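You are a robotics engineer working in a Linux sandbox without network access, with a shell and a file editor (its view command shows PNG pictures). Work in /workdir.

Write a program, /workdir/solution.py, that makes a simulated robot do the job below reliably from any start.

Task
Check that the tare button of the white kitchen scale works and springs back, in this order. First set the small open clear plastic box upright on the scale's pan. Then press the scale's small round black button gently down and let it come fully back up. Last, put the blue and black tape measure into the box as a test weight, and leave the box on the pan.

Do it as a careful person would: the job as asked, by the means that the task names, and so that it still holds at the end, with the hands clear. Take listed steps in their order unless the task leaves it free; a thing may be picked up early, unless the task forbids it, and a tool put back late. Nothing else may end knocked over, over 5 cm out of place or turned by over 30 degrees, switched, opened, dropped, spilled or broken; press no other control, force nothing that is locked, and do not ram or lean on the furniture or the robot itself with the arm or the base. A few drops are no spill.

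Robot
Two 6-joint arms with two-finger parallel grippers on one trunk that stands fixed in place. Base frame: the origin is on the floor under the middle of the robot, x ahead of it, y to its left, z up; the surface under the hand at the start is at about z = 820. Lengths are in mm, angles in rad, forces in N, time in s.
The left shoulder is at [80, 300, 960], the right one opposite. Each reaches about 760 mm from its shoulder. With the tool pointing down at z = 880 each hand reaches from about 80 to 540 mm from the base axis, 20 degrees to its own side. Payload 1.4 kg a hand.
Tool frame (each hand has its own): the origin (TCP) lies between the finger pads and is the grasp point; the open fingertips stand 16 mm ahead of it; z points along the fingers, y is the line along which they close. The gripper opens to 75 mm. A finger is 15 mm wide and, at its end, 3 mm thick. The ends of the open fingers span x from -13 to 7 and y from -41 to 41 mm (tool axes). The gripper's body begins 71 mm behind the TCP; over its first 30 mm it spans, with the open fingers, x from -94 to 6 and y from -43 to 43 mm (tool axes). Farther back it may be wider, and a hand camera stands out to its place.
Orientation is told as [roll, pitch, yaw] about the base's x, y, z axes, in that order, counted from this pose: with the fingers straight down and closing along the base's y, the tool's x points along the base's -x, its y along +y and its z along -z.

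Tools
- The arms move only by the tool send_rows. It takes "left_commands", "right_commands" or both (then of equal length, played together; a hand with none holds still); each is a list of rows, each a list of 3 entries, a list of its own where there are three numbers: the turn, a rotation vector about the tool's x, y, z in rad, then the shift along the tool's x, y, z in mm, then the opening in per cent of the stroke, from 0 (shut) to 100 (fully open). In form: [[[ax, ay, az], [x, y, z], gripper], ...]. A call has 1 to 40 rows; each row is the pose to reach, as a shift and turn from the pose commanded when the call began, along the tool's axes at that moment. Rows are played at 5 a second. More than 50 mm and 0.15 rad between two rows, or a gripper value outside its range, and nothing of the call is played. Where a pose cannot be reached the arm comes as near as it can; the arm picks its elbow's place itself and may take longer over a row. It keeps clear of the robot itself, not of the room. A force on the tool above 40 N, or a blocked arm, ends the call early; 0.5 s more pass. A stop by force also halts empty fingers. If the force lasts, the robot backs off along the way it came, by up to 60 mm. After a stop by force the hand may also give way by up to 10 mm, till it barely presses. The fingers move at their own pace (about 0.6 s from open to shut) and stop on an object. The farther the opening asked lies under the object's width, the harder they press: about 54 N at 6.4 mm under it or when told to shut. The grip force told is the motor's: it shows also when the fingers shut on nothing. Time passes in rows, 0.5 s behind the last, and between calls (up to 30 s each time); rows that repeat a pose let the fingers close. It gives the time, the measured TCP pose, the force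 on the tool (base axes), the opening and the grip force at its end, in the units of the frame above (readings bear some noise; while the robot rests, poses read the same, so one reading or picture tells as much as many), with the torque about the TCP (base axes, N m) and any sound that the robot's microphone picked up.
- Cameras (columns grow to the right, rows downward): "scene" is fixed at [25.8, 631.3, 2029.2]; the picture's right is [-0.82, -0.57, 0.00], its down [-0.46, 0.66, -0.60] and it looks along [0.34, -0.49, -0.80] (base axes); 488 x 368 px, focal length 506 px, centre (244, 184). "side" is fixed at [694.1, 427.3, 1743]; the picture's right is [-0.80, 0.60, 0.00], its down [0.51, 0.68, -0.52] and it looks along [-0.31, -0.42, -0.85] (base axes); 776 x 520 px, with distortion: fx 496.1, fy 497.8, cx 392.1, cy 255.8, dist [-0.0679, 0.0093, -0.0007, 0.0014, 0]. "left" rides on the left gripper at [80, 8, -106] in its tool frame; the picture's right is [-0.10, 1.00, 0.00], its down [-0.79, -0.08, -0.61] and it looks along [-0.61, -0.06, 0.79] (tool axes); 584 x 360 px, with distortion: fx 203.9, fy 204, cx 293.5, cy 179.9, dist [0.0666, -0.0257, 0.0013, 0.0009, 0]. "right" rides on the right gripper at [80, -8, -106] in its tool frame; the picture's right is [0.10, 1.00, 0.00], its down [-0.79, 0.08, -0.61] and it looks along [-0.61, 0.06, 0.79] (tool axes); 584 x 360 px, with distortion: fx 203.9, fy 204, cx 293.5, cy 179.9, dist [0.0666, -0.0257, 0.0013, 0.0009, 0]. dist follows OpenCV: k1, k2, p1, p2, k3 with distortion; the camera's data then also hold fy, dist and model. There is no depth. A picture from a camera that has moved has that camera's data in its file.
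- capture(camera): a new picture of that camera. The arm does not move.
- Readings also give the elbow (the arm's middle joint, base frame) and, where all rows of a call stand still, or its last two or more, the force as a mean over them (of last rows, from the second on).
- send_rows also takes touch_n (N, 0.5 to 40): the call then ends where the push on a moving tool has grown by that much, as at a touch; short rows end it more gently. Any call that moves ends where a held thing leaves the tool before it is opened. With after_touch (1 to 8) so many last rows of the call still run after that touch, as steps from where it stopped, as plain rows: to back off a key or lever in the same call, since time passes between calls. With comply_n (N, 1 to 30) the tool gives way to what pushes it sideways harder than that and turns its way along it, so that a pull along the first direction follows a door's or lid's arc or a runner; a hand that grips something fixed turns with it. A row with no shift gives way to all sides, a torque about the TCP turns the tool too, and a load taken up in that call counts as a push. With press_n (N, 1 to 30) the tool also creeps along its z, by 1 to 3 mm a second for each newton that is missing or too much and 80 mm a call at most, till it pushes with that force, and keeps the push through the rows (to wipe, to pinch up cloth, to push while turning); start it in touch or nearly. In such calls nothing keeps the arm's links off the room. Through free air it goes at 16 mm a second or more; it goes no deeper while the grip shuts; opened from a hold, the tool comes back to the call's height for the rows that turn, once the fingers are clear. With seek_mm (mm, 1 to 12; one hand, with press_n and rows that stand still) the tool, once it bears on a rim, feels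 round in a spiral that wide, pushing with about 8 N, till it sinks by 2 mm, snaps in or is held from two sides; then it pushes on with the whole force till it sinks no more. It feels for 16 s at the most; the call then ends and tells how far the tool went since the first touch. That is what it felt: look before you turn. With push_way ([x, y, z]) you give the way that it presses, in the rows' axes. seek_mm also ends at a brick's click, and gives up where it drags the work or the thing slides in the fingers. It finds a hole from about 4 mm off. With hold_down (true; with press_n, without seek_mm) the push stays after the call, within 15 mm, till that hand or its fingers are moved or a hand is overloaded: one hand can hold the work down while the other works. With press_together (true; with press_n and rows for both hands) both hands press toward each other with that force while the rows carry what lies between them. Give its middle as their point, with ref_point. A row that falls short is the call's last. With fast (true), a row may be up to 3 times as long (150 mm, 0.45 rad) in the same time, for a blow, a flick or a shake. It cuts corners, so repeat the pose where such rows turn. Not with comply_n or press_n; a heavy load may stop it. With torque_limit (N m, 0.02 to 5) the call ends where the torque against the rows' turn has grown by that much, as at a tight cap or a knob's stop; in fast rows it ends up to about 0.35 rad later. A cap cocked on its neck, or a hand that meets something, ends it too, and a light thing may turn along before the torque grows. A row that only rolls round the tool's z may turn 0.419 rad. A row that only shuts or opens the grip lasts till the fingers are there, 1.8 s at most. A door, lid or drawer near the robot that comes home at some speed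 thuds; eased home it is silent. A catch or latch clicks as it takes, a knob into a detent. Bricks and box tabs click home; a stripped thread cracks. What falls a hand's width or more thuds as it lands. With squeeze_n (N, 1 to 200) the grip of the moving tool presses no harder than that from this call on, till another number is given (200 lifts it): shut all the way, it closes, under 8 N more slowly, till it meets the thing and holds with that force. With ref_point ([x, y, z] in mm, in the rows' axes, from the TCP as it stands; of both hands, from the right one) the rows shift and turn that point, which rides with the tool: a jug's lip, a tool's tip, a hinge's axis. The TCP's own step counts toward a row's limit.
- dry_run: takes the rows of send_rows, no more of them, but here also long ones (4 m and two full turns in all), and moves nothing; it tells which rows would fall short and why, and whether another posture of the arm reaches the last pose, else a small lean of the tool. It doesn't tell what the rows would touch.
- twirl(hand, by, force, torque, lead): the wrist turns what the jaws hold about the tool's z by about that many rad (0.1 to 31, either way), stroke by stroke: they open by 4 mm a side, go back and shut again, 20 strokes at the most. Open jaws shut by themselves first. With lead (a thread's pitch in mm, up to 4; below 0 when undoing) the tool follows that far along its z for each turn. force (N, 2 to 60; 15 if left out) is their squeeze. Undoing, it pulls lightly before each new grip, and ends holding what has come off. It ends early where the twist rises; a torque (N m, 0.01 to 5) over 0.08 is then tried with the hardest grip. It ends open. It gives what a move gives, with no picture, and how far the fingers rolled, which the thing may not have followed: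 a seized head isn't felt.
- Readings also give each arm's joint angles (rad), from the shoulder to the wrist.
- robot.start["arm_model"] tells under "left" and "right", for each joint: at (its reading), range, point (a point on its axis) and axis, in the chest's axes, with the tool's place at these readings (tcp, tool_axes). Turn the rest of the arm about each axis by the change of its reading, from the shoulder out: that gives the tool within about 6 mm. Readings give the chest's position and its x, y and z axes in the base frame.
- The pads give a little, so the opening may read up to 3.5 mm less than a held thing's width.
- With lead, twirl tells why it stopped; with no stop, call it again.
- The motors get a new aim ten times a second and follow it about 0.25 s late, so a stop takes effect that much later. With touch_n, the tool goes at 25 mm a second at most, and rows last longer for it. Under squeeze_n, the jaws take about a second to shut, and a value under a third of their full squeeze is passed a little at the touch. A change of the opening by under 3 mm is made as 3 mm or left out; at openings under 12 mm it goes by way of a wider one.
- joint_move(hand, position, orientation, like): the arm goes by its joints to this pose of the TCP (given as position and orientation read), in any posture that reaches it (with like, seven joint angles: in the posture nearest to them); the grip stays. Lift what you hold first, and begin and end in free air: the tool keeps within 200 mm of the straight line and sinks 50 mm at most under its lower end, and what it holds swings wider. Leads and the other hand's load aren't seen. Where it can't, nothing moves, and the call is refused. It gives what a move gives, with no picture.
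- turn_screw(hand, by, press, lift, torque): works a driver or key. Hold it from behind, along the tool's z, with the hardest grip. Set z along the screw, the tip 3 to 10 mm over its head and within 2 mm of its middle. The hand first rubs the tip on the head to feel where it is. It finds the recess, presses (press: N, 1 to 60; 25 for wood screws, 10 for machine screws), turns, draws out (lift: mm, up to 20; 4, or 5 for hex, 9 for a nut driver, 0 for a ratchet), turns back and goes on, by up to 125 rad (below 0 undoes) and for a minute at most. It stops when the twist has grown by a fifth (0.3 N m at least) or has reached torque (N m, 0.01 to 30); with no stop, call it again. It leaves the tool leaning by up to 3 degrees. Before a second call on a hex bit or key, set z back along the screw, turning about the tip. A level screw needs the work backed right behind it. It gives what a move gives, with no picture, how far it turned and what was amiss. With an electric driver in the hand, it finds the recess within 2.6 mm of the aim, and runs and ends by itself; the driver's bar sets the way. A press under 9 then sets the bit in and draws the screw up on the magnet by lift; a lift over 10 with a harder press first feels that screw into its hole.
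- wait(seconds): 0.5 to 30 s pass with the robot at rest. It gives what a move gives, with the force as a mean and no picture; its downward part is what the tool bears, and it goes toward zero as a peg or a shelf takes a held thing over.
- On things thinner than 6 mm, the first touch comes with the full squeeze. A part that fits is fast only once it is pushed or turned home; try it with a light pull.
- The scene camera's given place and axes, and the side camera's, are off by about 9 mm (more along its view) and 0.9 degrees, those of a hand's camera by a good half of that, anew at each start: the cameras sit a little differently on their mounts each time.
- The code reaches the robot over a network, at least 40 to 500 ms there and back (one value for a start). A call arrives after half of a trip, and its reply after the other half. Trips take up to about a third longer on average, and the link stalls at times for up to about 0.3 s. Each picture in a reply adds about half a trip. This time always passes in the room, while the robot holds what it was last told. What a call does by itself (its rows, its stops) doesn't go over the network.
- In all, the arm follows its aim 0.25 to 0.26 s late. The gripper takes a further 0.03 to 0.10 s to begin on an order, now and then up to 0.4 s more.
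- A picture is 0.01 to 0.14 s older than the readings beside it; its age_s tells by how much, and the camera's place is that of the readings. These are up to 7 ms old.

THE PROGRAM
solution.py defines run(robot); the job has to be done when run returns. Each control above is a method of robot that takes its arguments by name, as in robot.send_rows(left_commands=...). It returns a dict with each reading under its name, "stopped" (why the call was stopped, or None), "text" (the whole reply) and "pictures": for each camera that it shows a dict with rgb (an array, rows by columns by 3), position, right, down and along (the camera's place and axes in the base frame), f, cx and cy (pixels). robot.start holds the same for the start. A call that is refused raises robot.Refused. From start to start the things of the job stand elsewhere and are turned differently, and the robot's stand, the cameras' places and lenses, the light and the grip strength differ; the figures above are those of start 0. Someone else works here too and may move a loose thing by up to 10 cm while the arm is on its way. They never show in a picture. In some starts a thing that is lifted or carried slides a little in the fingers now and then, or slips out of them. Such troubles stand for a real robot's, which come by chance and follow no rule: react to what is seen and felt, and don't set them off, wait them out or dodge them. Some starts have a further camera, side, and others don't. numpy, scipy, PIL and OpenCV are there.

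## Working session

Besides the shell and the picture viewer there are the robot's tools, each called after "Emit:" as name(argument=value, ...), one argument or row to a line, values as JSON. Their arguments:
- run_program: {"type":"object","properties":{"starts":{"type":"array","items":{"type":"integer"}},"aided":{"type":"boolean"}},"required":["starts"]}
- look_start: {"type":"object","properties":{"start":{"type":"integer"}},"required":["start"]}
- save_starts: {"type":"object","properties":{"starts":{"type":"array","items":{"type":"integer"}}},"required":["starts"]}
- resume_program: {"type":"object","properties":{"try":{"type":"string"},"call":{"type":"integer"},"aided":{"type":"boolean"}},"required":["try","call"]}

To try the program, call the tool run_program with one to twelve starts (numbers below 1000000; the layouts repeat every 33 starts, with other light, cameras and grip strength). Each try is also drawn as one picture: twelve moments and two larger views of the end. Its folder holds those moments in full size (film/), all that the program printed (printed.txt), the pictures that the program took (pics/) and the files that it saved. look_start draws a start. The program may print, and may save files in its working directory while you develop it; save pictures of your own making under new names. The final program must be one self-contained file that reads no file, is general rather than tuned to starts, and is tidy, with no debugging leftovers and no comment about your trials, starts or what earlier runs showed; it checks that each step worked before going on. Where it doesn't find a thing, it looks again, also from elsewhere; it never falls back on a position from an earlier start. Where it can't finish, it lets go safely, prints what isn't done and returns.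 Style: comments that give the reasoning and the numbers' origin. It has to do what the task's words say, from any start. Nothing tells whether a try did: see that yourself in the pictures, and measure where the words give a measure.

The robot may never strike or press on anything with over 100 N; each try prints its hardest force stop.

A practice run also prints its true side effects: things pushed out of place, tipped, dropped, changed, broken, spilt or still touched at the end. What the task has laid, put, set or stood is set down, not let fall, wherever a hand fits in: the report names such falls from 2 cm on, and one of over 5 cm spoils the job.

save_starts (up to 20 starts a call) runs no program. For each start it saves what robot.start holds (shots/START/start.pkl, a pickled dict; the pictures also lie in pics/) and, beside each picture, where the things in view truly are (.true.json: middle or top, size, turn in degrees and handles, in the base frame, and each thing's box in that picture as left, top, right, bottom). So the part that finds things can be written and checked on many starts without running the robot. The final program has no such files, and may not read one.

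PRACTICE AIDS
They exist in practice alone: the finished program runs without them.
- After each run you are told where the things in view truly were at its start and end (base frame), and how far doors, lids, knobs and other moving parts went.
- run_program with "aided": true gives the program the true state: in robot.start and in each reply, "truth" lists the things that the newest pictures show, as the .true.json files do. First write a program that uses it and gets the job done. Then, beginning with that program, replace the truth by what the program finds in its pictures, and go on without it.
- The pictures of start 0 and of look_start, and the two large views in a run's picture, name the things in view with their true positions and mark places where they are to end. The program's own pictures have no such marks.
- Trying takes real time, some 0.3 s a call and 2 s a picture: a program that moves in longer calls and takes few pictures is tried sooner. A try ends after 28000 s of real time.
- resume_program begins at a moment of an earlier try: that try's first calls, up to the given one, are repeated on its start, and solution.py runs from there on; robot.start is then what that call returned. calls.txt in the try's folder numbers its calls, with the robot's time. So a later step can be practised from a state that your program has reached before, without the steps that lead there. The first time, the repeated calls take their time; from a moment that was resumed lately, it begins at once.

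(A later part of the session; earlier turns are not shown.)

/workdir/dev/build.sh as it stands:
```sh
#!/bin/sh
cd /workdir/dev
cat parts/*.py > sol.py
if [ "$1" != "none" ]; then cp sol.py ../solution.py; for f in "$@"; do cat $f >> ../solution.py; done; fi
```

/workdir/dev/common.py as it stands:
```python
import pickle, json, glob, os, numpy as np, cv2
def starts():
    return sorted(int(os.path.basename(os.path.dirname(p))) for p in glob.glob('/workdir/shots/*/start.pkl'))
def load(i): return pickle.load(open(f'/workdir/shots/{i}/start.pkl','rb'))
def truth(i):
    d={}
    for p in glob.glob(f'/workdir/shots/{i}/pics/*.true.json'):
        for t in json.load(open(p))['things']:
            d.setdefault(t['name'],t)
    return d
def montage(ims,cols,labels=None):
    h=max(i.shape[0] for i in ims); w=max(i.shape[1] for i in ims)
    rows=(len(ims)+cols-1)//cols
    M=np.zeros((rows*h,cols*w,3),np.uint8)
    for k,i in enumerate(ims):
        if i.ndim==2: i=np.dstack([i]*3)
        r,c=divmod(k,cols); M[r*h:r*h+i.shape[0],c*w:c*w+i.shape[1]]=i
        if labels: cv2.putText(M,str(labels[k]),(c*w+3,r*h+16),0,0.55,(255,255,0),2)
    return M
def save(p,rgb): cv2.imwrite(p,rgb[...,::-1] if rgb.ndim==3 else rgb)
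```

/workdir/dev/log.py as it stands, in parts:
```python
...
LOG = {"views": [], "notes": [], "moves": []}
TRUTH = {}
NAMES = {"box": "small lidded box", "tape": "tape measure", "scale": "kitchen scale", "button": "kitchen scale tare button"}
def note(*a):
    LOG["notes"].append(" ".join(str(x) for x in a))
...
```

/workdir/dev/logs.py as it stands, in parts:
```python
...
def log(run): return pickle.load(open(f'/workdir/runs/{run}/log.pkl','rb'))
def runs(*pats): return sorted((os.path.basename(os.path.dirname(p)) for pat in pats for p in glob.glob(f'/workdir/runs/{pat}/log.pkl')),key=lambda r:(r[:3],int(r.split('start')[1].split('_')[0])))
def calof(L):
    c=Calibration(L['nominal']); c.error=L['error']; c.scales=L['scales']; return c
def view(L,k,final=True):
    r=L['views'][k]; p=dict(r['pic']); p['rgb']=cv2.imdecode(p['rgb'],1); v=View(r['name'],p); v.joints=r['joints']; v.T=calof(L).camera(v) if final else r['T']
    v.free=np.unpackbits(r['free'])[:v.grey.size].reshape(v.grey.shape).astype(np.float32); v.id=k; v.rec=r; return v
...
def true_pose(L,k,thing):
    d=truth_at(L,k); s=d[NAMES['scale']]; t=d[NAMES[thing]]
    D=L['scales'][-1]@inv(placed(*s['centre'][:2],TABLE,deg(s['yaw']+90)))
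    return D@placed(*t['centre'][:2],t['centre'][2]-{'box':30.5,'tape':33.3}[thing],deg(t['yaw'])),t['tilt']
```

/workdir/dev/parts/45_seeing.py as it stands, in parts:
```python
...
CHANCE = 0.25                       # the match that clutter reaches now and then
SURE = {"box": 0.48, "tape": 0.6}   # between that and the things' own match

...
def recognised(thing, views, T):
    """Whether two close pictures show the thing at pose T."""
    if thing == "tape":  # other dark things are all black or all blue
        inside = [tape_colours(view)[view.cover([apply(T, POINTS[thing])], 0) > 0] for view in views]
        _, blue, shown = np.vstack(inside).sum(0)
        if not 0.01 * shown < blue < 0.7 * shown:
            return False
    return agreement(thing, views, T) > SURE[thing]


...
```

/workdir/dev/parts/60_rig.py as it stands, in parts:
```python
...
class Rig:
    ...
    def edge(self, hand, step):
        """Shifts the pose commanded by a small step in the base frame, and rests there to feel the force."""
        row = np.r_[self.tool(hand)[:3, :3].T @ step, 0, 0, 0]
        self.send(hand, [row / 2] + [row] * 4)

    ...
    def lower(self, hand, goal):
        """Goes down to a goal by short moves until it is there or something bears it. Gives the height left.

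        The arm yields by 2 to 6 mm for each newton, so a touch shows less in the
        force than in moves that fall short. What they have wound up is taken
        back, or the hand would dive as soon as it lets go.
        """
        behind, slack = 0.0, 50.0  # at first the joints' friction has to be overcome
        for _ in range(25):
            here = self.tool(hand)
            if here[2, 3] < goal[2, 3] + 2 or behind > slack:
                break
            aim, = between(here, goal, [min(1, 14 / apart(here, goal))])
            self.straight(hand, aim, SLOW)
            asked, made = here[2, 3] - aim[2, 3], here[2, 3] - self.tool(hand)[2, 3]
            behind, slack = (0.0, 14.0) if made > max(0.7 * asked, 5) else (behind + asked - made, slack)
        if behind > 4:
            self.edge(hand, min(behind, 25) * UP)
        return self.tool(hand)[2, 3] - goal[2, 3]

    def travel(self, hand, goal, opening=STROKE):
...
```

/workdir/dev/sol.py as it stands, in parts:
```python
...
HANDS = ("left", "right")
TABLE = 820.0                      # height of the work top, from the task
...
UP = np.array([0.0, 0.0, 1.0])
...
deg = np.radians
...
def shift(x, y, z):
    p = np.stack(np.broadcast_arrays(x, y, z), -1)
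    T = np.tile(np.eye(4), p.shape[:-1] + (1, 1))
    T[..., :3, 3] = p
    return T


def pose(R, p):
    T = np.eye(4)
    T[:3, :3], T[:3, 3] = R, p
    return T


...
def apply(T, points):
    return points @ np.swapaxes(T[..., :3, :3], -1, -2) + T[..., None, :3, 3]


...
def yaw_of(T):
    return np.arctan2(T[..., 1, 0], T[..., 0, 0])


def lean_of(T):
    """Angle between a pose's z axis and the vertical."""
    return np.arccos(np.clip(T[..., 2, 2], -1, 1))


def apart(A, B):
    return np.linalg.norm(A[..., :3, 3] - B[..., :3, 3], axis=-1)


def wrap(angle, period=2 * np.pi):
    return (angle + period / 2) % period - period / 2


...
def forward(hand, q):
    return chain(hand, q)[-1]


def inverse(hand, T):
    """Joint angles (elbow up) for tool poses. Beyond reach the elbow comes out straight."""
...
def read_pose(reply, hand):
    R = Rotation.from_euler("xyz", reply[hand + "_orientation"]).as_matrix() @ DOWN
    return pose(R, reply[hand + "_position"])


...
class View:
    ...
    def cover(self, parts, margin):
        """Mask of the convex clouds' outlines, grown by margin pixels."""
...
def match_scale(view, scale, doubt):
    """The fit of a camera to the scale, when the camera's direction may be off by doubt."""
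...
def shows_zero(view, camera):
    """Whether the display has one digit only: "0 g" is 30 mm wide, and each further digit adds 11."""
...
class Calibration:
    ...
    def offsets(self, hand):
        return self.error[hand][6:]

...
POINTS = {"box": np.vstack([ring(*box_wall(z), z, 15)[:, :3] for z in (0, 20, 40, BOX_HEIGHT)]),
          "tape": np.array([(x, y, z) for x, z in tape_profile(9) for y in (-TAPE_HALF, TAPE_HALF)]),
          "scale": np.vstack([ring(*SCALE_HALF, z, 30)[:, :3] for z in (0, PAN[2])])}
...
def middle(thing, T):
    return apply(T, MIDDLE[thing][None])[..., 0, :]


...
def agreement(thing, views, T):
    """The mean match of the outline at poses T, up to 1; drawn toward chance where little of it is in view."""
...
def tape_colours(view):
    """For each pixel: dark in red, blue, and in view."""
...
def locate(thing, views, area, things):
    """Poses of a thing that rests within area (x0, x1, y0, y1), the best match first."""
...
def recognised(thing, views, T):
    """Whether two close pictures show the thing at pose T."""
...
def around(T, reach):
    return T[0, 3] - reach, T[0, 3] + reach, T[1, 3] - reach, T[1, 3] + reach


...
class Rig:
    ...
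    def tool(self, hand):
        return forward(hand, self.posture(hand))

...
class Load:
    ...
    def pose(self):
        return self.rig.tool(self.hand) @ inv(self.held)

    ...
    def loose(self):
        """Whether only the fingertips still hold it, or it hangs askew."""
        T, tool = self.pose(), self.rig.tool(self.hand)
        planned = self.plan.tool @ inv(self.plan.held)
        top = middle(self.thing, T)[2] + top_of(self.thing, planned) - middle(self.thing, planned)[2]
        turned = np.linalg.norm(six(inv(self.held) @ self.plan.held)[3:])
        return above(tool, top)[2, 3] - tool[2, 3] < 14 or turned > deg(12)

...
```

```bash
cd /workdir/dev; export OMP_NUM_THREADS=1; cat > e7.py <<'E'
from logs import *
import sol
C=pickle.load(open('close.pkl','rb'))
out={}
for c in C:
    if not c['kind'].startswith('find'): continue
    th,vs,G=c['th'],c['vs'],c['G']
    for v in vs: v.cache={}
    L=log(c['run']); things={'scale':L['scales'][-1]}
    t0=time.time()
    g=shift(20,-15,0)@G
    F=locate(th,vs,around(g,130),things); T=F[0]
    a=agreement(th,vs,T); e=np.linalg.norm(middle(th,T)-middle(th,G)); dy=np.degrees(wrap(yaw_of(T)-yaw_of(G),np.pi))
    b=0
    if th=='tape':
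        ins=np.vstack([tape_colours(v)[v.cover([apply(T,POINTS[th])],0)>0] for v in vs]).sum(0); b=ins[1]/ins[2]
    fal=[agreement(th,vs,X) for X in F if apart(X,T)>25]
    out.setdefault(th+c['kind'],[]).append((a,e,abs(dy),b,max(fal,default=0),time.time()-t0))
    if e>5 or abs(dy)>4 or not recognised(th,vs,T): print(c['run'],th,c['kind'],round(a,2),round(e,1),round(dy,1),round(b,2))
np.set_printoptions(precision=2)
for k,v in out.items():
    v=np.array(v); print(k,len(v),'min',v.min(0),'med',np.median(v,0),'max',v.max(0))
E
time python e7.py
```

```text
006_start3 tape find 0.83 5.6 3.3 0.19
006_start3 box findP 0.48 3.1 0.0 0
006_start3 tape find 0.81 5.8 3.7 0.19
006_start4 box find 0.85 5.7 0.0 0
006_start8 tape findP 0.91 5.4 -0.7 0.13
006_start10 tape find 0.84 5.1 0.9 0.15
006_start14 box findP 0.61 5.0 -0.7 0
007_start22 tape find 0.86 5.5 2.0 0.14
007_start22 box find 0.74 5.3 0.7 0
007_start22 tape find 0.85 5.4 2.9 0.14
007_start23 box find 0.78 6.7 -0.2 0
007_start23 tape findP 0.89 4.2 4.3 0.13
007_start25 tape findP 0.82 4.0 7.4 0.12
tapefind 42 min [0.76 0.35 0.03 0.12 0.41 0.52] med [0.84 2.79 0.88 0.15 0.51 0.54] max [0.92 5.8  3.68 0.21 0.7  0.64]
boxfind 21 min [0.64 0.85 0.01 0.   0.   0.59] med [0.76 3.06 0.2  0.   0.   0.61] max [0.86 6.67 0.92 0.   0.44 0.68]
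boxfindP 21 min [0.48 0.96 0.03 0.   0.   0.59] med [0.59 2.17 0.62 0.   0.3  0.62] max [0.67 5.   2.15 0.   0.44 0.66]
tapefindP 19 min [0.81 3.74 0.03 0.09 0.   0.52] med [0.88 3.96 1.05 0.12 0.5  0.54] max [0.92 5.41 7.4  0.18 0.64 0.56]
real	1m2.486s
user	0m59.905s
sys	0m2.531s
```

```bash
cd /workdir/dev; export OMP_NUM_THREADS=1; cat > e8.py <<'E'
from logs import *
ims=[];lab=[]
for r in runs('006*','007*'):
    L=log(r); ks=[k for k,v in enumerate(L['views']) if 'press' in v['stack'] and v['name'] in HANDS]
    res=[]
    for k in ks:
        v=view(L,k); fit=match_scale(v,L['scales'][-1],deg(3))
        res.append(None if not fit else shows_zero(v,fit[0]))
    print(r,res)
E
time python e8.py
```

```text
006_start3 [np.False_, np.False_, np.False_, np.False_, np.False_, np.False_, np.False_, np.False_, np.False_, np.False_, np.False_, np.False_, np.False_, np.False_, np.False_, np.False_, np.False_, np.False_, np.False_, np.False_, np.False_, np.False_, np.True_]
006_start4 [np.True_, np.True_, np.True_, np.True_, np.True_, np.False_, np.True_, np.False_, np.True_, np.False_, np.True_, np.False_, np.True_, np.True_, np.True_]
006_start5 [np.False_, np.False_, np.False_, np.False_, np.False_, np.False_, np.False_, np.False_, np.False_, np.False_, np.False_, np.False_, np.False_, np.False_, np.False_, np.False_, np.False_, np.False_, np.False_, np.True_]
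006_start6 [np.False_, np.False_, np.False_, np.False_, np.False_, np.False_, np.False_, np.False_, np.False_, np.False_, np.False_, np.False_, np.False_, np.False_, np.False_, np.False_, np.False_, np.False_, np.False_, np.True_]
006_start7 [np.False_, np.False_, np.False_, np.False_, np.False_, np.False_, np.False_, np.False_, np.False_, np.False_, np.False_, np.False_, np.False_, np.False_, np.True_]
006_start8 [np.False_, np.False_, np.False_, np.False_, np.False_, np.False_, np.False_, np.False_, np.False_, np.False_, np.False_, np.False_, np.False_, np.False_, np.False_, np.False_, np.False_, np.False_, np.True_]
006_start9 [np.False_, np.False_, np.False_, np.False_, np.False_, np.False_, np.False_, np.False_, np.False_, np.False_, np.False_, np.False_, np.False_, np.False_, np.False_, np.False_, np.False_, np.False_, np.False_, np.False_, np.False_, np.False_, np.False_, np.False_, np.False_, np.True_]
006_start10 [np.False_, np.False_, np.False_, np.False_, np.False_, np.False_, np.False_, np.False_, np.False_, np.False_, np.False_, np.False_, np.False_, np.False_, np.False_, np.True_]
006_start11 [np.False_, np.False_, np.False_, np.False_, np.False_, np.False_, np.False_, np.False_, np.False_, np.False_, np.False_, np.False_, np.False_, np.False_, np.False_, np.False_, np.False_, np.True_]
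006_start12 [np.False_, np.False_, np.False_, np.False_, np.False_, np.False_, np.False_, np.False_, np.False_, np.False_, np.False_, np.False_, np.False_, np.False_, np.False_, np.False_, np.False_, np.False_, np.False_, np.True_]
006_start13 [np.False_, np.False_, np.False_, np.False_, np.False_, np.False_, np.False_, np.False_, np.False_, np.False_, np.False_, np.False_, np.False_, np.False_, np.False_, np.False_, np.False_, np.False_, np.True_]
006_start14 [np.False_, np.False_, np.False_, np.False_, np.False_, np.False_, np.False_, np.False_, np.False_, np.False_, np.False_, np.False_, np.False_, np.False_, np.False_, np.False_, np.True_]
007_start15 []
007_start17 [np.True_, np.True_, np.True_, np.True_, np.True_, np.True_, np.True_, np.True_, np.True_, np.True_, np.True_, np.True_, np.True_, np.True_, np.True_, np.True_, np.True_, np.True_, np.True_, np.True_]
007_start18 [np.False_, np.False_, np.False_, np.False_, np.False_, np.False_, np.False_, np.False_, np.False_, np.False_, np.False_, np.False_, np.False_, np.False_, np.False_, np.False_, np.False_, np.False_, np.False_, np.True_]
007_start19 [np.False_, np.False_, np.False_, np.False_, np.False_, np.False_, np.False_, np.False_, np.False_, np.False_, np.False_, np.False_, np.False_, np.False_, np.False_, np.False_, np.False_, np.False_, np.True_]
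007_start20 [np.False_, np.False_, np.False_, np.False_, np.False_, np.False_, np.False_, np.False_, np.False_, np.False_, np.False_, np.False_, np.False_, np.False_, np.False_, np.False_, np.False_, np.True_]
007_start21 [np.False_, np.False_, np.False_, np.False_, np.False_, np.False_, np.False_, np.False_, np.False_, np.False_, np.False_, np.False_, np.False_, np.False_, np.False_, np.False_, np.False_, np.True_]
007_start22 [np.False_, np.False_, np.False_, np.False_, np.False_, np.False_, np.False_, np.False_, np.False_, np.False_, np.False_, np.False_, np.False_, np.False_, np.False_, np.False_, np.False_, np.False_, np.True_]
007_start23 [np.False_, np.True_, np.True_, np.True_, np.True_, np.True_, np.True_, np.True_, np.True_, np.True_, np.True_, np.True_, np.True_, np.True_, np.True_, np.True_, np.True_, np.True_, np.True_, np.True_, np.True_, np.True_, np.True_]
007_start24 [np.False_, np.False_, np.False_, np.False_, np.False_, np.False_, np.False_, np.False_, np.False_, np.False_, np.False_, np.False_, np.True_]
007_start25 [np.False_, np.False_, np.False_, np.False_, np.False_, np.False_, np.False_, np.False_, np.False_, np.False_, np.False_, np.False_, np.False_, np.False_, np.False_, np.False_, np.False_, np.False_, np.True_]
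007_start26 []
007_start27 [np.False_, np.False_, np.False_, np.False_, np.False_, np.False_, np.False_, np.False_, np.False_, np.False_, np.False_, np.False_, np.False_, np.False_, np.False_, np.False_, np.False_, np.False_, np.False_, np.True_]
real	0m41.690s
user	0m41.608s
sys	0m0.136s
```

```bash
cd /workdir/dev; export OMP_NUM_THREADS=1; cat > e9.py <<'E'
from logs import *
out={'box':[],'tape':[]}
for r in runs('006*','007*'):
    L=log(r); S=L['scales'][-1]
    for hand in HANDS:
        ks=[k for k,v in enumerate(L['views']) if 'calibrate' in v['stack'] and v['name']==hand][:2]
        vs=[view(L,k) for k in ks]
        for th in ('box','tape'):
            G=true_pose(L,ks[-1],th)[0]
            F=[T for T in locate(th,vs,around(S,110),{'scale':S}) if apart(T,G)>60]
            if F:
                T=F[0]; b=0
                if th=='tape':
                    ins=np.vstack([tape_colours(v)[v.cover([apply(T,POINTS[th])],0)>0] for v in vs]).sum(0); b=ins[1]/ins[2]
                out[th].append((round(agreement(th,vs,T),2),round(T[2,3]-TABLE),round(float(b),3)))
for th in out: print(th,[tuple(map(float,x)) for x in sorted(out[th])[::-1][:16]])
E
time python e9.py
```

```text
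box [(0.45, 18.0, 0.0), (0.42, 21.0, 0.0), (0.4, 18.0, 0.0), (0.38, 18.0, 0.0), (0.38, 14.0, 0.0), (0.38, 11.0, 0.0), (0.36, 18.0, 0.0), (0.36, 18.0, 0.0), (0.36, 13.0, 0.0), (0.34, 14.0, 0.0), (0.33, 19.0, 0.0), (0.33, 18.0, 0.0), (0.33, 18.0, 0.0), (0.33, 18.0, 0.0), (0.33, 18.0, 0.0), (0.33, 18.0, 0.0)]
tape [(0.63, 17.0, 0.083), (0.52, 30.0, 0.638), (0.51, 47.0, 0.504), (0.49, 27.0, 0.555), (0.46, 29.0, 0.617), (0.45, 48.0, 0.445), (0.45, 26.0, 0.573), (0.45, 21.0, 0.785), (0.43, 32.0, 0.654), (0.43, 27.0, 0.561), (0.42, 32.0, 0.75), (0.42, 27.0, 0.756), (0.42, 24.0, 0.701), (0.41, 27.0, 0.459), (0.4, 19.0, 0.58), (0.39, 27.0, 0.74)]
real	0m57.434s
user	0m57.040s
sys	0m0.348s
```

```bash
cd /workdir/dev; sed -i 's/SURE = {"box": 0.48, "tape": 0.6}  /SURE = {"box": 0.46, "tape": 0.65} /; s/if not 0.01 \* shown < blue < 0.7 \* shown/if not 0.02 * shown < blue < 0.6 * shown/' parts/45_seeing.py; grep -n "SURE =\|shown < blue" parts/45_seeing.py
cat >> log.py <<'E'

# notes on what the job does
def _tr(thing):
    t = TRUTH.get(NAMES[thing])
    return "-" if not t else f"{np.array(t['centre'])} yaw {t['yaw']} tilt {t.get('tilt')}"
def _p(thing, T): return f"{middle(thing, T)} yaw {np.degrees(yaw_of(T)):.0f} lean {np.degrees(lean_of(T)):.0f}"
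def _wrap(cls, name, after=None):
    f = getattr(cls, name)
    def g(self, *a, **k):
        rig = self if cls is Rig else self.rig
        head = f"[{rig.robot.n} t{rig.now['t']:.0f} v{len(LOG['views'])}] {name} {[x for x in a if isinstance(x, str)]}"
        try: r = f(self, *a, **k)
        except Exception as e:
            note(head, "RAISED", repr(e)); raise
        note(head, after(self, r, *a) if after else r)
        return r
    setattr(cls, name, g)
_wrap(Job, "calibrate", lambda s, r: f"scale {_p('scale', s.things['scale'])} true {_tr('scale')}")
_wrap(Job, "survey", lambda s, r: "")
_wrap(Job, "inspect", lambda s, r, th, T: f"{r} {_p(th, s.things[th]) if r else ''} true {_tr(th)}")
_wrap(Job, "check", lambda s, r, th, h: f"true {_tr(th)}")
_wrap(Job, "take", lambda s, r, th, p: f"cost {p.cost:.1f} {p.hand} width {r.width} off {s.rig.tool(p.hand)[:3, 3] - p.tool[:3, 3]}")
_wrap(Job, "move", lambda s, r, th: f"{_p(th, s.things[th])}")
_wrap(Job, "put_back"); _wrap(Job, "press"); _wrap(Job, "push")
_wrap(Rig, "lower", lambda s, r, h, g: f"left {r:.1f}")
_wrap(Load, "watch", lambda s, r: f"w {s.width} {_p(s.thing, s.pose())} dz {s.held[2, 3] - s.plan.held[2, 3]:.1f} loose {s.loose()} true {_tr(s.thing)}")
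_wrap(Load, "set_down")
E
./build.sh log.py
```

```text
64:SURE = {"box": 0.46, "tape": 0.65}  # between that and the things' own match
157:        if not 0.02 * shown < blue < 0.6 * shown:
```

Emit:
run_program(
  starts=[0,5],
  aided=true,
)

```text
start 0: the program ran to its end; ended at 352 s after 181 calls; force stops 0; side effects: none; picture: runs/010_start0/film.png
truly, at the start (base frame, mm): small lidded box middle [534.0, -248.0, 850.0], turned -111.0 degrees; kitchen scale pan top [525.0, 70.0, 838.0], turned -90.0 degrees; kitchen scale tare button middle [421.0, 15.0, 839.0], slid to -0.0 (shut 0.0, open 2.0); tape measure middle [542.0, 339.0, 853.0], turned -75.0 degrees; marker pen middle [477.0, 500.0, 829.0], turned 90.0 degrees; kitchen scale middle [507.0, 70.0, 829.0], turned -90.0 degrees; glass storage jar middle [737.0, -130.0, 886.0], turned 90.0 degrees; lid middle [737.0, -130.0, 954.0], turned 90.0 degrees; thread cone middle [795.0, 315.0, 879.0], turned 90.0 degrees; wide funnel middle [697.0, 30.0, 857.0], turned 90.0 degrees; top packing chest drawer middle [585.0, 0.0, 644.0], slid to 0.0 (shut 0.0, open 368.0); thread cone middle [820.0, 230.0, 879.0], turned 90.0 degrees; desk lamp cord middle [829.0, -377.0, 848.0]; thread cone middle [820.0, 420.0, 879.0], turned 90.0 degrees; thread cone middle [795.0, 505.0, 879.0], turned 90.0 degrees
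truly, at the end (base frame, mm): small lidded box middle [527.0, 77.0, 868.0], turned -80.0 degrees; kitchen scale pan top [525.0, 70.0, 838.0], turned -90.0 degrees; kitchen scale tare button middle [421.0, 15.0, 839.0], slid to -0.0 (shut 0.0, open 2.0); tape measure middle [521.0, 81.0, 875.0], turned -78.0 degrees; marker pen middle [477.0, 500.0, 829.0], turned 90.0 degrees
truly, parts that move: kitchen scale tare button slides from 0 (shut) to 2 (open) mm: -0 at the start, -0 to 2 on the way, -0 at the end; top packing chest drawer slides from 0 (shut) to 368 (open) mm: 0 at the start, 0 to 0 on the way, 0 at the end
The tare button sprang back, and the display shows zero.
Done: the box is on the pan, tared, with the tape measure in it.

start 5: the program ran to its end; ended at 393 s after 176 calls; force stops 0; side effects: none; picture: runs/010_start5/film.png
truly, at the start (base frame, mm): small lidded box middle [591.0, -204.0, 850.0], turned -134.0 degrees; kitchen scale pan top [568.0, 29.0, 838.0], turned -90.0 degrees; kitchen scale tare button middle [464.0, -26.0, 839.0], slid to -0.0 (shut 0.0, open 2.0); tape measure middle [480.0, 195.0, 853.0], turned 3.0 degrees; marker pen middle [520.0, 459.0, 829.0], turned 90.0 degrees; kitchen scale middle [550.0, 29.0, 829.0], turned -90.0 degrees; top packing chest drawer middle [585.0, -100.0, 644.0], slid to 0.0 (shut 0.0, open 368.0); glass storage jar middle [780.0, -171.0, 886.0], turned 90.0 degrees; thread cone middle [795.0, 215.0, 879.0], turned 90.0 degrees; lid middle [780.0, -171.0, 954.0], turned 90.0 degrees; thread cone middle [795.0, 405.0, 879.0], turned 90.0 degrees; thread cone middle [820.0, 320.0, 879.0], turned 90.0 degrees; wide funnel middle [740.0, -11.0, 857.0],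 turned 90.0 degrees
truly, at the end (base frame, mm): small lidded box middle [569.0, 28.0, 868.0], turned 169.0 degrees; kitchen scale pan top [568.0, 29.0, 838.0], turned -90.0 degrees; kitchen scale tare button middle [464.0, -26.0, 839.0], slid to -0.0 (shut 0.0, open 2.0); tape measure middle [569.0, 26.0, 875.0], turned -10.0 degrees; marker pen middle [520.0, 459.0, 829.0], turned 90.0 degrees
truly, parts that move: kitchen scale tare button slides from 0 (shut) to 2 (open) mm: -0 at the start, -0 to 2 on the way, -0 at the end; top packing chest drawer slides from 0 (shut) to 368 (open) mm: 0 at the start, 0 to 0 on the way, 0 at the end
The tare button sprang back, and the display shows zero.
Done: the box is on the pan, tared, with the tape measure in it.
```

```bash
cd /workdir/runs; cat 010_start0/notes.txt; echo; echo; cat 010_start5/notes.txt | cut -c1-190
```

```text
[0 t0 v0] calibrate [] scale [510.3  67.  838. ] yaw -0 lean 0 true [507.  70. 829.] yaw -90.0 tilt 0
[37 t87 v16] inspect ['box'] True [ 534.2 -259.1  850.5] yaw 68 lean 0 true [ 534. -248.  850.] yaw -111.0 tilt 0
[41 t102 v18] inspect ['tape'] True [546.4 338.5 853. ] yaw 105 lean 0 true [542. 339. 853.] yaw -75.0 tilt 1
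[48 t136 v20] check ['box', 'right'] true [ 534. -248.  850.] yaw -111.0 tilt 0
[53 t142 v23] check ['box', 'right'] true [ 534. -248.  850.] yaw -111.0 tilt 0
[56 t142 v26] lower ['right'] left -0.6
[46 t125 v20] take ['box'] cost 2.7 right width 5.4 off [-1.7 -0.3 -3.8]
[64 t160 v26] watch [] w 5.4 [ 527.7 -259.6  875.4] yaw 68 lean 3 dz 0.0 loose False true [ 529. -248.  878.] yaw -111.0 tilt 3
[66 t162 v27] watch [] w 5.4 [ 527.2 -221.7  882.9] yaw 72 lean 0 dz 0.0 loose False true [ 528. -212.  886.] yaw -108.0 tilt 0
[68 t165 v28] watch [] w 5.4 [ 530.4 -182.6  885.8] yaw 76 lean 1 dz 0.0 loose False true [ 531. -173.  889.] yaw -104.0 tilt 1
[70 t167 v29] watch [] w 5.4 [ 529.5 -145.1  878.4] yaw 80 lean 0 dz 0.0 loose False true [ 530. -136.  882.] yaw -100.0 tilt 0
[72 t170 v30] watch [] w 5.4 [ 527.9 -105.7  897.2] yaw 83 lean 0 dz 0.0 loose False true [528. -97. 900.] yaw -96.0 tilt 0
[74 t172 v31] watch [] w 5.4 [528.9 -68.2 896.7] yaw 87 lean 0 dz 0.0 loose False true [529. -59. 900.] yaw -93.0 tilt 0
[76 t174 v32] watch [] w 5.4 [527.9 -29.9 896.5] yaw 90 lean 0 dz 0.0 loose False true [528. -21. 899.] yaw -89.0 tilt 0
[78 t177 v33] watch [] w 5.4 [528.7   9.9 897.6] yaw 94 lean 0 dz 0.0 loose False true [528.  19. 900.] yaw -85.0 tilt 0
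[80 t179 v34] watch [] w 5.4 [529.9  46.5 897.9] yaw 98 lean 0 dz 0.0 loose False true [530.  55. 900.] yaw -82.0 tilt 1
[82 t181 v35] watch [] w 5.4 [527.2  67.7 895.9] yaw 100 lean 0 dz 0.0 loose False true [527.  76. 898.] yaw -80.0 tilt 1
[83 t181 v36] check ['scale', 'right'] true [507.  70. 829.] yaw -90.0 tilt 0
[86 t181 v39] lower ['right'] left 1.8
[86 t181 v39] set_down [] True
[46 t125 v20] move ['box'] [529.   67.7 868.7] yaw 100 lean 0
[92 t194 v39] inspect ['box'] True [526.5  76.4 868.5] yaw 101 lean 0 true [527.  77. 868.] yaw -80.0 tilt 0
[98 t216 v41] check ['box', 'left'] true [527.  77. 868.] yaw -80.0 tilt 0
[107 t227 v45] push ['left'] True
[97 t210 v41] press [] None
[125 t260 v46] check ['tape', 'left'] true [542. 339. 853.] yaw -75.0 tilt 1
[129 t263 v49] check ['tape', 'left'] true [542. 339. 853.] yaw -75.0 tilt 1
[132 t263 v52] lower ['left'] left 0.7
[124 t254 v46] take ['tape'] cost 2.0 left width 32.0 off [ 0.7 -0.5  0.8]
[141 t282 v52] watch [] w 31.7 [540.7 339.1 869.9] yaw 104 lean 7 dz 12.4 loose False true [538. 339. 870.] yaw -75.0 tilt 7
[143 t284 v53] watch [] w 31.7 [521.5 323.3 886.5] yaw 105 lean 10 dz 12.4 loose False true [518. 324. 887.] yaw -75.0 tilt 10
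[145 t286 v54] watch [] w 31.7 [521.1 281.8 883.2] yaw 104 lean 8 dz 12.4 loose False true [519. 283. 883.] yaw -75.0 tilt 8
[148 t290 v55] watch [] w 31.7 [519.7 246.3 922.3] yaw 104 lean 6 dz 12.4 loose False true [517. 247. 922.] yaw -76.0 tilt 6
[150 t293 v56] watch [] w 31.7 [524.1 208.5 972.4] yaw 103 lean 6 dz 12.4 loose False true [522. 210. 973.] yaw -76.0 tilt 6
[152 t295 v57] watch [] w 31.7 [523.  170.8 962.5] yaw 103 lean 4 dz 12.4 loose False true [522. 172. 963.] yaw -77.0 tilt 4
[154 t298 v58] watch [] w 31.7 [525.5 132.6 962. ] yaw 102 lean 2 dz 12.4 loose False true [525. 135. 962.] yaw -78.0 tilt 3
[156 t300 v59] watch [] w 31.7 [527.4  94.1 961.4] yaw 102 lean 1 dz 12.4 loose False true [527.  96. 961.] yaw -78.0 tilt 1
[158 t302 v60] watch [] w 31.7 [527.3  76.9 959.9] yaw 101 lean 0 dz 12.4 loose False true [528.  79. 959.] yaw -78.0 tilt 0
[159 t302 v61] check ['box', 'left'] true [527.  77. 868.] yaw -80.0 tilt 0
[162 t302 v64] lower ['left'] left 20.4
[162 t302 v64] set_down [] True
[124 t254 v46] move ['tape'] [521.9  77.8 875.3] yaw 101 lean 1
[172 t324 v64] inspect ['box'] True [527.3  74.7 868.5] yaw 102 lean 0 true [527.  77. 868.] yaw -80.0 tilt 0
[176 t332 v66] inspect ['tape'] True [522.6  78.1 875. ] yaw 101 lean 0 true [521.  81. 875.] yaw -78.0 tilt 1

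[0 t0 v0] calibrate [] scale [546.4  25.8 838. ] yaw -0 lean 0 true [550.  29. 829.] yaw -90.0 tilt 0
[36 t89 v16] inspect ['box'] True [ 585.3 -210.5  850.5] yaw 45 lean 0 true [ 591. -204.  850.] yaw -134.0 tilt 0
[40 t110 v18] inspect ['tape'] True [478. 193. 853.] yaw 3 lean 0 true [480. 195. 853.] yaw 3.0 tilt 1
[47 t146 v20] check ['box', 'right'] true [ 591. -204.  850.] yaw -134.0 tilt 0
[51 t150 v23] check ['box', 'right'] true [ 591. -204.  850.] yaw -134.0 tilt 0
[54 t150 v26] lower ['right'] left -1.3
[45 t135 v20] take ['box'] cost 1.8 right width 5.4 off [-0.5  0.3 -1.9]
[62 t171 v26] watch [] w 5.4 [ 578.7 -211.3  878.3] yaw 45 lean 3 dz 0.0 loose False true [ 588. -207.  879.] yaw -135.0 tilt 3
[64 t174 v27] watch [] w 5.4 [ 565.6 -193.   884. ] yaw 41 lean 0 dz 0.0 loose False true [ 575. -190.  885.] yaw -139.0 tilt 1
[66 t177 v28] watch [] w 5.4 [ 564.4 -151.1  894.9] yaw 31 lean 1 dz 0.0 loose False true [ 573. -148.  896.] yaw -149.0 tilt 0
[68 t180 v29] watch [] w 5.4 [ 564.2 -111.8  897.5] yaw 22 lean 0 dz 0.0 loose False true [ 572. -109.  898.] yaw -158.0 tilt 0
[70 t182 v30] watch [] w 5.4 [563.5 -74.4 895.7] yaw 13 lean 1 dz 0.0 loose False true [571. -72. 896.] yaw -167.0 tilt 1
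[72 t185 v31] watch [] w 5.4 [564.8 -33.4 905.9] yaw 4 lean 1 dz 0.0 loose False true [572. -31. 907.] yaw -176.0 tilt 1
[74 t188 v32] watch [] w 5.4 [565.1   6.4 898.1] yaw -6 lean 0 dz 0.0 loose False true [572.   9. 899.] yaw 174.0 tilt 0
[76 t190 v33] watch [] w 5.4 [563.2  25.8 896.5] yaw -10 lean 0 dz 0.0 loose False true [570.  28. 897.] yaw 170.0 tilt 0
[77 t190 v34] check ['scale', 'right'] true [550.  29. 829.] yaw -90.0 tilt 0
[80 t190 v37] lower ['right'] left 3.2
[80 t190 v37] set_down [] True
[45 t135 v20] move ['box'] [562.5  23.8 869.4] yaw -11 lean 1
[91 t215 v37] inspect ['box'] True [565.1  24.6 868.5] yaw 169 lean 0 true [569.  28. 868.] yaw 169.0 tilt 0
[97 t241 v39] check ['box', 'left'] true [569.  28. 868.] yaw 169.0 tilt 0
[106 t255 v43] push ['left'] True
[96 t235 v39] press [] None
[124 t289 v44] check ['tape', 'left'] true [480. 195. 853.] yaw 3.0 tilt 1
[129 t296 v47] check ['tape', 'left'] true [480. 195. 853.] yaw 3.0 tilt 1
[132 t296 v50] lower ['left'] left 0.1
[123 t285 v44] take ['tape'] cost 0.6 left width 31.7 off [-0.3  0.1 -2.1]
[140 t315 v50] watch [] w 31.7 [463.4 196.1 880.5] yaw 3 lean 4 dz 0.0 loose False true [466. 199. 882.] yaw 3.0 tilt 5
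[142 t318 v51] watch [] w 31.7 [495.8 160.7 910.2] yaw 0 lean 1 dz 0.0 loose False true [498. 164. 907.] yaw 1.0 tilt 4
[144 t321 v52] watch [] w 31.7 [512.3 126.7 941.5] yaw -3 lean 0 dz 0.0 loose False true [515. 130. 938.] yaw -2.0 tilt 3
[146 t324 v53] watch [] w 31.7 [530.   92.9 960.6] yaw -5 lean 0 dz 0.0 loose False true [533.  97. 957.] yaw -4.0 tilt 3
[148 t326 v54] watch [] w 31.7 [548.4  59.4 961. ] yaw -8 lean 0 dz 0.0 loose False true [552.  63. 957.] yaw -7.0 tilt 3
[150 t329 v55] watch [] w 31.7 [566.5  23.4 962.7] yaw -11 lean 0 dz 0.0 loose False true [571.  28. 958.] yaw -10.0 tilt 3
[154 t335 v56] check ['box', 'left'] true [569.  28. 868.] yaw 169.0 tilt 0
[157 t335 v59] lower ['left'] left 13.3
[157 t335 v59] set_down [] True
[123 t285 v44] move ['tape'] [564.9  25.2 875. ] yaw -11 lean 0
[167 t359 v59] inspect ['box'] True [565.   24.8 868.5] yaw 168 lean 0 true [569.  28. 868.] yaw 169.0 tilt 0
[171 t370 v61] inspect ['tape'] True [566.3  23.2 875. ] yaw 170 lean 0 true [569.  26. 875.] yaw -10.0 tilt 1
```

View /workdir/runs/010_start0/film.png

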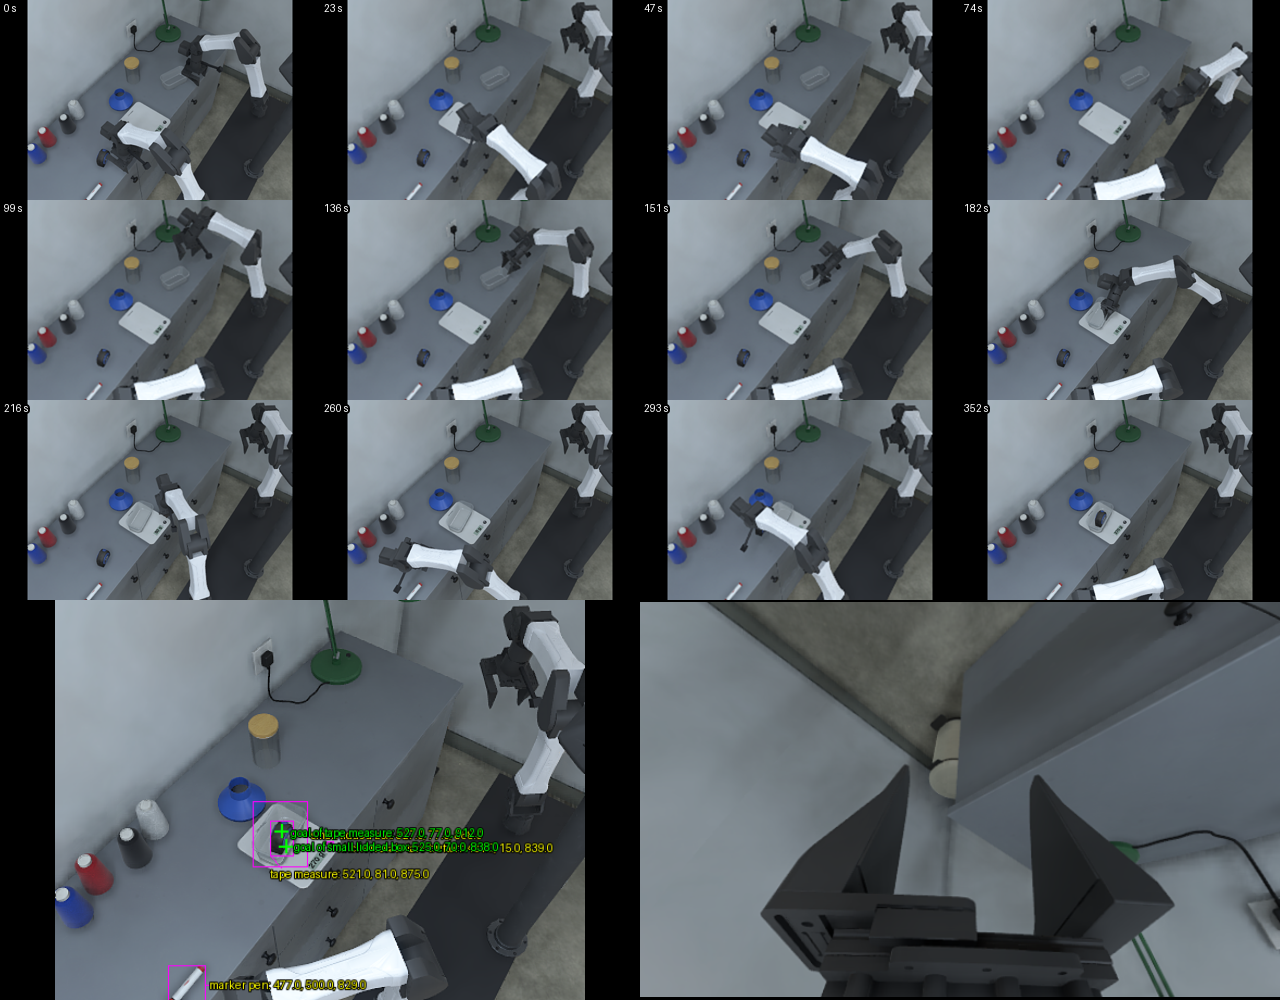

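```bash
cd /workdir/dev; cat > mv.py <<'E'
from logs import *
r,a,b=sys.argv[1],int(sys.argv[2]),int(sys.argv[3])
L=log(r); cal=calof(L)
for n,k,kw,res,st in L['moves']:
    if a<=n<=b:
        h='left' if 'left_commands' in kw else 'right'; rows=kw[h+'_commands']
        T=forward(h,inverse(h,read_pose(res,h))+cal.offsets(h))
        print(n,f"t{res['t']:.1f}",'/'.join(st[1:4]),len(rows),'cmd',T[:3,:3]@np.array(rows[-1][1]),'at',T[:3,3],'F',np.array(res.get(h+'_mean force',res[h+'_force'])),'w',res[h+'_gripper_width'],res[h+'_grip_force'],res.get('heard',''),res['stopped'] or '')
E
python mv.py 010_start5 150 170; python mv.py 010_start0 158 175;  python mv.py 010_start0 52 66; python mv.py 010_start5 78 92
```

```text
150 t329.0 follow/carry/move 7 cmd [ 15.4 -35.1  -1.6] at [566.5  23.4 972.5] F [-5.2  2.6 -4.2] w 31.7 46.9  
152 t331.4 follow/straight/settle 5 cmd [-1.4  1.1 -2.7] at [564.7  24.1 964.8] F [ 2.2 -1.  -0.8] w 31.7 47.0  
153 t333.2 follow/straight/settle 5 cmd [0.4 0.4 5. ] at [565.5  23.1 964.4] F [ 1.3 -1.5 -3. ] w 31.7 46.5  
154 t335.0 follow/straight/settle 5 cmd [-0.5  1.3  5.4] at [565.2  23.4 965.4] F [ 7.4 -4.6 -1.8] w 31.7 47.0  
158 t339.5 follow/straight/lower 7 cmd [  0.1   0.4 -14. ] at [564.1  24.5 951.6] F [12.5 -7.7 -0.2] w 31.7 47.2  
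159 t341.7 follow/straight/lower 7 cmd [  0.4   0.1 -14. ] at [564.   24.6 938.4] F [ 7.  -3.9 -0.7] w 31.7 47.3  
160 t343.9 follow/straight/lower 7 cmd [  0.5   0.1 -14. ] at [565.5  23.6 929.1] F [ 4.8 -3.2 -1.8] w 31.7 46.7  
161 t346.0 follow/straight/lower 7 cmd [  0.1   0.4 -14. ] at [566.   23.8 915.7] F [ 4.3 -2.  -1.3] w 31.7 47.3  
162 t348.2 follow/straight/lower 7 cmd [ -0.1   0.4 -14. ] at [566.1  23.8 903.9] F [ 2.8 -2.  -2.5] w 31.7 46.7  
163 t350.4 follow/straight/lower 7 cmd [ -0.4   0.6 -14. ] at [566.4  24.1 896. ] F [ 2.  -1.4 -1.5] w 31.7 47.2  
164 t352.5 follow/straight/lower 7 cmd [ -1.1   0.6 -14. ] at [567.   23.5 891.2] F [-2.4  1.8  0. ] w 31.7 46.7  
165 t354.3 edge/lower/g 5 cmd [ 0.2 -0.1 15.2] at [564.9  25.2 895. ] F [-5.6  3.4 -3.7] w 31.7 46.9  
166 t356.1 grip/let_go/move 5 cmd [0. 0. 0.] at [571.6  21.4 905.9] F [-3.3  2.3 -1.3] w 41.8 0.1  
167 t358.7 follow/straight/lift 9 cmd [-0.6 -0.3 37.7] at [573.5  20.2 939.4] F [-0.2  1.2 -2.2] w 41.8 0.0  
168 t363.1 follow/travel/look_at 18 cmd [-44.8   5.2 126.7] at [ 513.9   54.8 1053.2] F [ 2.2 -0.2 -1.4] w 74.9 0.0  
170 t369.9 follow/travel/look_at 28 cmd [  5.9 -22.6  40.5] at [ 471.5   73.5 1058.6] F [ 5.  -2.2  3. ] w 74.9 0.2  
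158 t302.2 follow/carry/move 5 cmd [ -0.7 -17.4  -1.9] at [527.6  77.8 982. ] F [-5.3  1.7 -4.4] w 31.7 54.0  
163 t306.2 follow/straight/lower 7 cmd [  0.1   0.3 -14. ] at [528.9  77.3 965.8] F [ 4.5 -1.1  0.5] w 31.7 53.8  
164 t308.2 follow/straight/lower 7 cmd [ -0.1   0.5 -14. ] at [528.9  77.2 947.9] F [ 6.4 -1.5 -1.6] w 31.7 54.0  
165 t310.2 follow/straight/lower 7 cmd [ -0.1   0.5 -14. ] at [528.2  77.8 931. ] F [ 5.3 -0.8 -2. ] w 31.7 53.8  
166 t312.2 follow/straight/lower 7 cmd [ -0.    0.3 -14. ] at [528.1  76.7 916.3] F [ 4.6 -1.2 -3.7] w 31.7 54.0  
167 t314.2 follow/straight/lower 7 cmd [ -0.1   0.7 -14. ] at [527.1  76.7 902. ] F [ 6.9 -0.6 -2.5] w 31.7 54.2  
168 t316.3 follow/straight/lower 7 cmd [  0.7   0.6 -14. ] at [532.3  75.  898.3] F [ 6.9 -0.7 -0.3] w 31.7 54.1  
169 t318.3 follow/straight/lower 7 cmd [ -3.8   2.2 -13.2] at [532.1  75.5 897.5] F [ 5.1 -0.5  3.8] w 31.7 54.0  
170 t319.9 edge/lower/g 5 cmd [ 1.1 -0.4 22.7] at [522.6  78.8 902.2] F [-5.2  1.4 -4.9] w 31.7 54.1  
171 t321.5 grip/let_go/move 5 cmd [0. 0. 0.] at [526.6  77.7 907.7] F [-2.1  0.1 -2.2] w 41.8 0.6  
172 t323.9 follow/straight/lift 9 cmd [-1.3 -0.8 36.5] at [529.4  77.  943.9] F [-2.8 -1.2 -3.5] w 41.8 0.1  
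173 t328.1 follow/travel/look_at 17 cmd [-106.3   -6.1   82.7] at [ 506.6  191.3 1020. ] F [ 3.9 -0.5  1.7] w 74.9 0.1  
175 t331.8 follow/travel/look_at 14 cmd [-38.2  26.4  41.1] at [ 459.1  202.7 1057.8] F [-1.5 -1.  -1.5] w 74.9 0.0  
52 t139.9 follow/straight/take 8 cmd [ 19.7  47.2 -24. ] at [ 496.9 -235.2  912.6] F [-4.1 -1.   0.5] w 50.0 0.1  
53 t141.5 follow/straight/settle 5 cmd [ 4.4 -0.9  3. ] at [ 501.9 -234.7  914.7] F [-3.1  0.2 -1.6] w 50.0 0.0  
57 t145.2 follow/straight/lower 7 cmd [  0.3  -1.4 -13.9] at [ 504.7 -236.2  906.7] F [-0.3 -1.   2.1] w 50.0 0.0  
58 t147.2 follow/straight/lower 7 cmd [ -0.7  -1.  -13.9] at [ 503.5 -236.4  892.6] F [-0.3 -0.9  1.1] w 50.0 0.0  
59 t149.2 follow/straight/lower 7 cmd [ -0.5  -1.  -13.9] at [ 502.4 -236.3  878.3] F [-1.1  0.2  1.5] w 50.0 0.0  
60 t151.2 follow/straight/lower 7 cmd [ -0.3  -1.1 -13.9] at [ 502.3 -236.3  864.4] F [-0.6 -0.1  1.4] w 50.0 0.1  
61 t153.1 follow/straight/lower 6 cmd [-0.7 -0.9 -9.4] at [ 500.4 -236.2  854.4] F [ 0.2 -0.5  0.5] w 50.0 0.0  
62 t156.3 grip/take/g 5 cmd [0. 0. 0.] at [ 499.7 -236.8  851.2] F [-2.4  0.3  0.8] w 5.4 32.2  
63 t158.1 follow/carry/move 6 cmd [ 2.1  2.4 31.6] at [ 495.5 -236.3  868.5] F [-0.1 -0.6 -3.4] w 5.4 33.1  
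64 t159.9 follow/straight/lift 6 cmd [-0.2  0.9 14.4] at [ 495.1 -236.9  881.4] F [ 0.6  0.3 -2.3] w 5.4 32.2  
66 t162.3 follow/carry/move 7 cmd [-5.  36.2 -0.9] at [ 493.  -201.2  887.3] F [ 1.3 -0.8 -1.3] w 5.4 32.3  
81 t194.5 follow/straight/lower 7 cmd [  0.2  -0.2 -14. ] at [553.6  -9.4 893. ] F [ 0.3 -0.7  1.4] w 5.4 36.6  
82 t196.7 follow/straight/lower 7 cmd [ -1.3  -1.4 -13.9] at [552.5 -10.1 878.8] F [1.2 0.2 0.8] w 5.4 35.9  
83 t198.7 follow/straight/lower 6 cmd [-0.6 -1.5 -8.8] at [554.4 -10.3 872.6] F [1.9 1.8 2.6] w 5.4 36.4  
84 t200.4 follow/straight/lower 5 cmd [-2.4 -1.2 -2.6] at [554.9  -9.5 872.6] F [2.5 1.7 3.4] w 5.4 35.7  
85 t202.2 follow/straight/lower 5 cmd [-2.8 -2.  -2.6] at [555.2 -10.1 872.5] F [3.5 3.3 2.7] w 5.4 36.4  
86 t204.0 follow/straight/lower 5 cmd [-3.1 -1.4 -2.6] at [554.2 -10.1 872.3] F [-0.9 -1.7  0.8] w 5.4 35.8  
87 t205.7 follow/straight/lower 5 cmd [-2.1 -1.4 -2.4] at [552.3 -11.9 871.6] F [-3.8 -1.9  1.6] w 5.4 35.6  
88 t207.6 edge/lower/g 5 cmd [0.1 0.1 9. ] at [550.1 -13.3 873.2] F [-2.5 -2.3 -0.9] w 5.4 35.8  
89 t209.6 grip/let_go/move 5 cmd [0. 0. 0.] at [548.5 -14.6 871.8] F [1.1 0.9 0.5] w 26.3 0.2  
90 t212.7 follow/straight/lift 12 cmd [ 4.1  2.3 63.3] at [544.4 -16.6 917.4] F [ 2.2  1.4 -3.2] w 26.3 0.0  
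91 t214.9 follow/straight/lift 7 cmd [ 3.9  1.5 18.2] at [548.1 -14.2 939.1] F [3.8 1.7 0.1] w 26.3 0.1  
92 t221.7 follow/travel/park 30 cmd [-502.9 -232.3  258. ] at [ 227.3 -515.1 1021.3] F [ 2.  -1.8  0.6] w 74.9 0.1  
```

```bash
cd /workdir/dev; python - <<'E'
s=open('parts/60_rig.py').read()
s=s.replace("""        if behind > 4:
            self.edge(hand, min(behind, 25) * UP)
        return self.tool(hand)[2, 3] - goal[2, 3]
""","""        left = self.tool(hand)[2, 3] - goal[2, 3]
        if behind > 4:
            self.edge(hand, 0.7 * min(behind, 35) * UP)
        return left
""")
open('parts/60_rig.py','w').write(s)
E
./build.sh log.py
```

```text
(no output)
```

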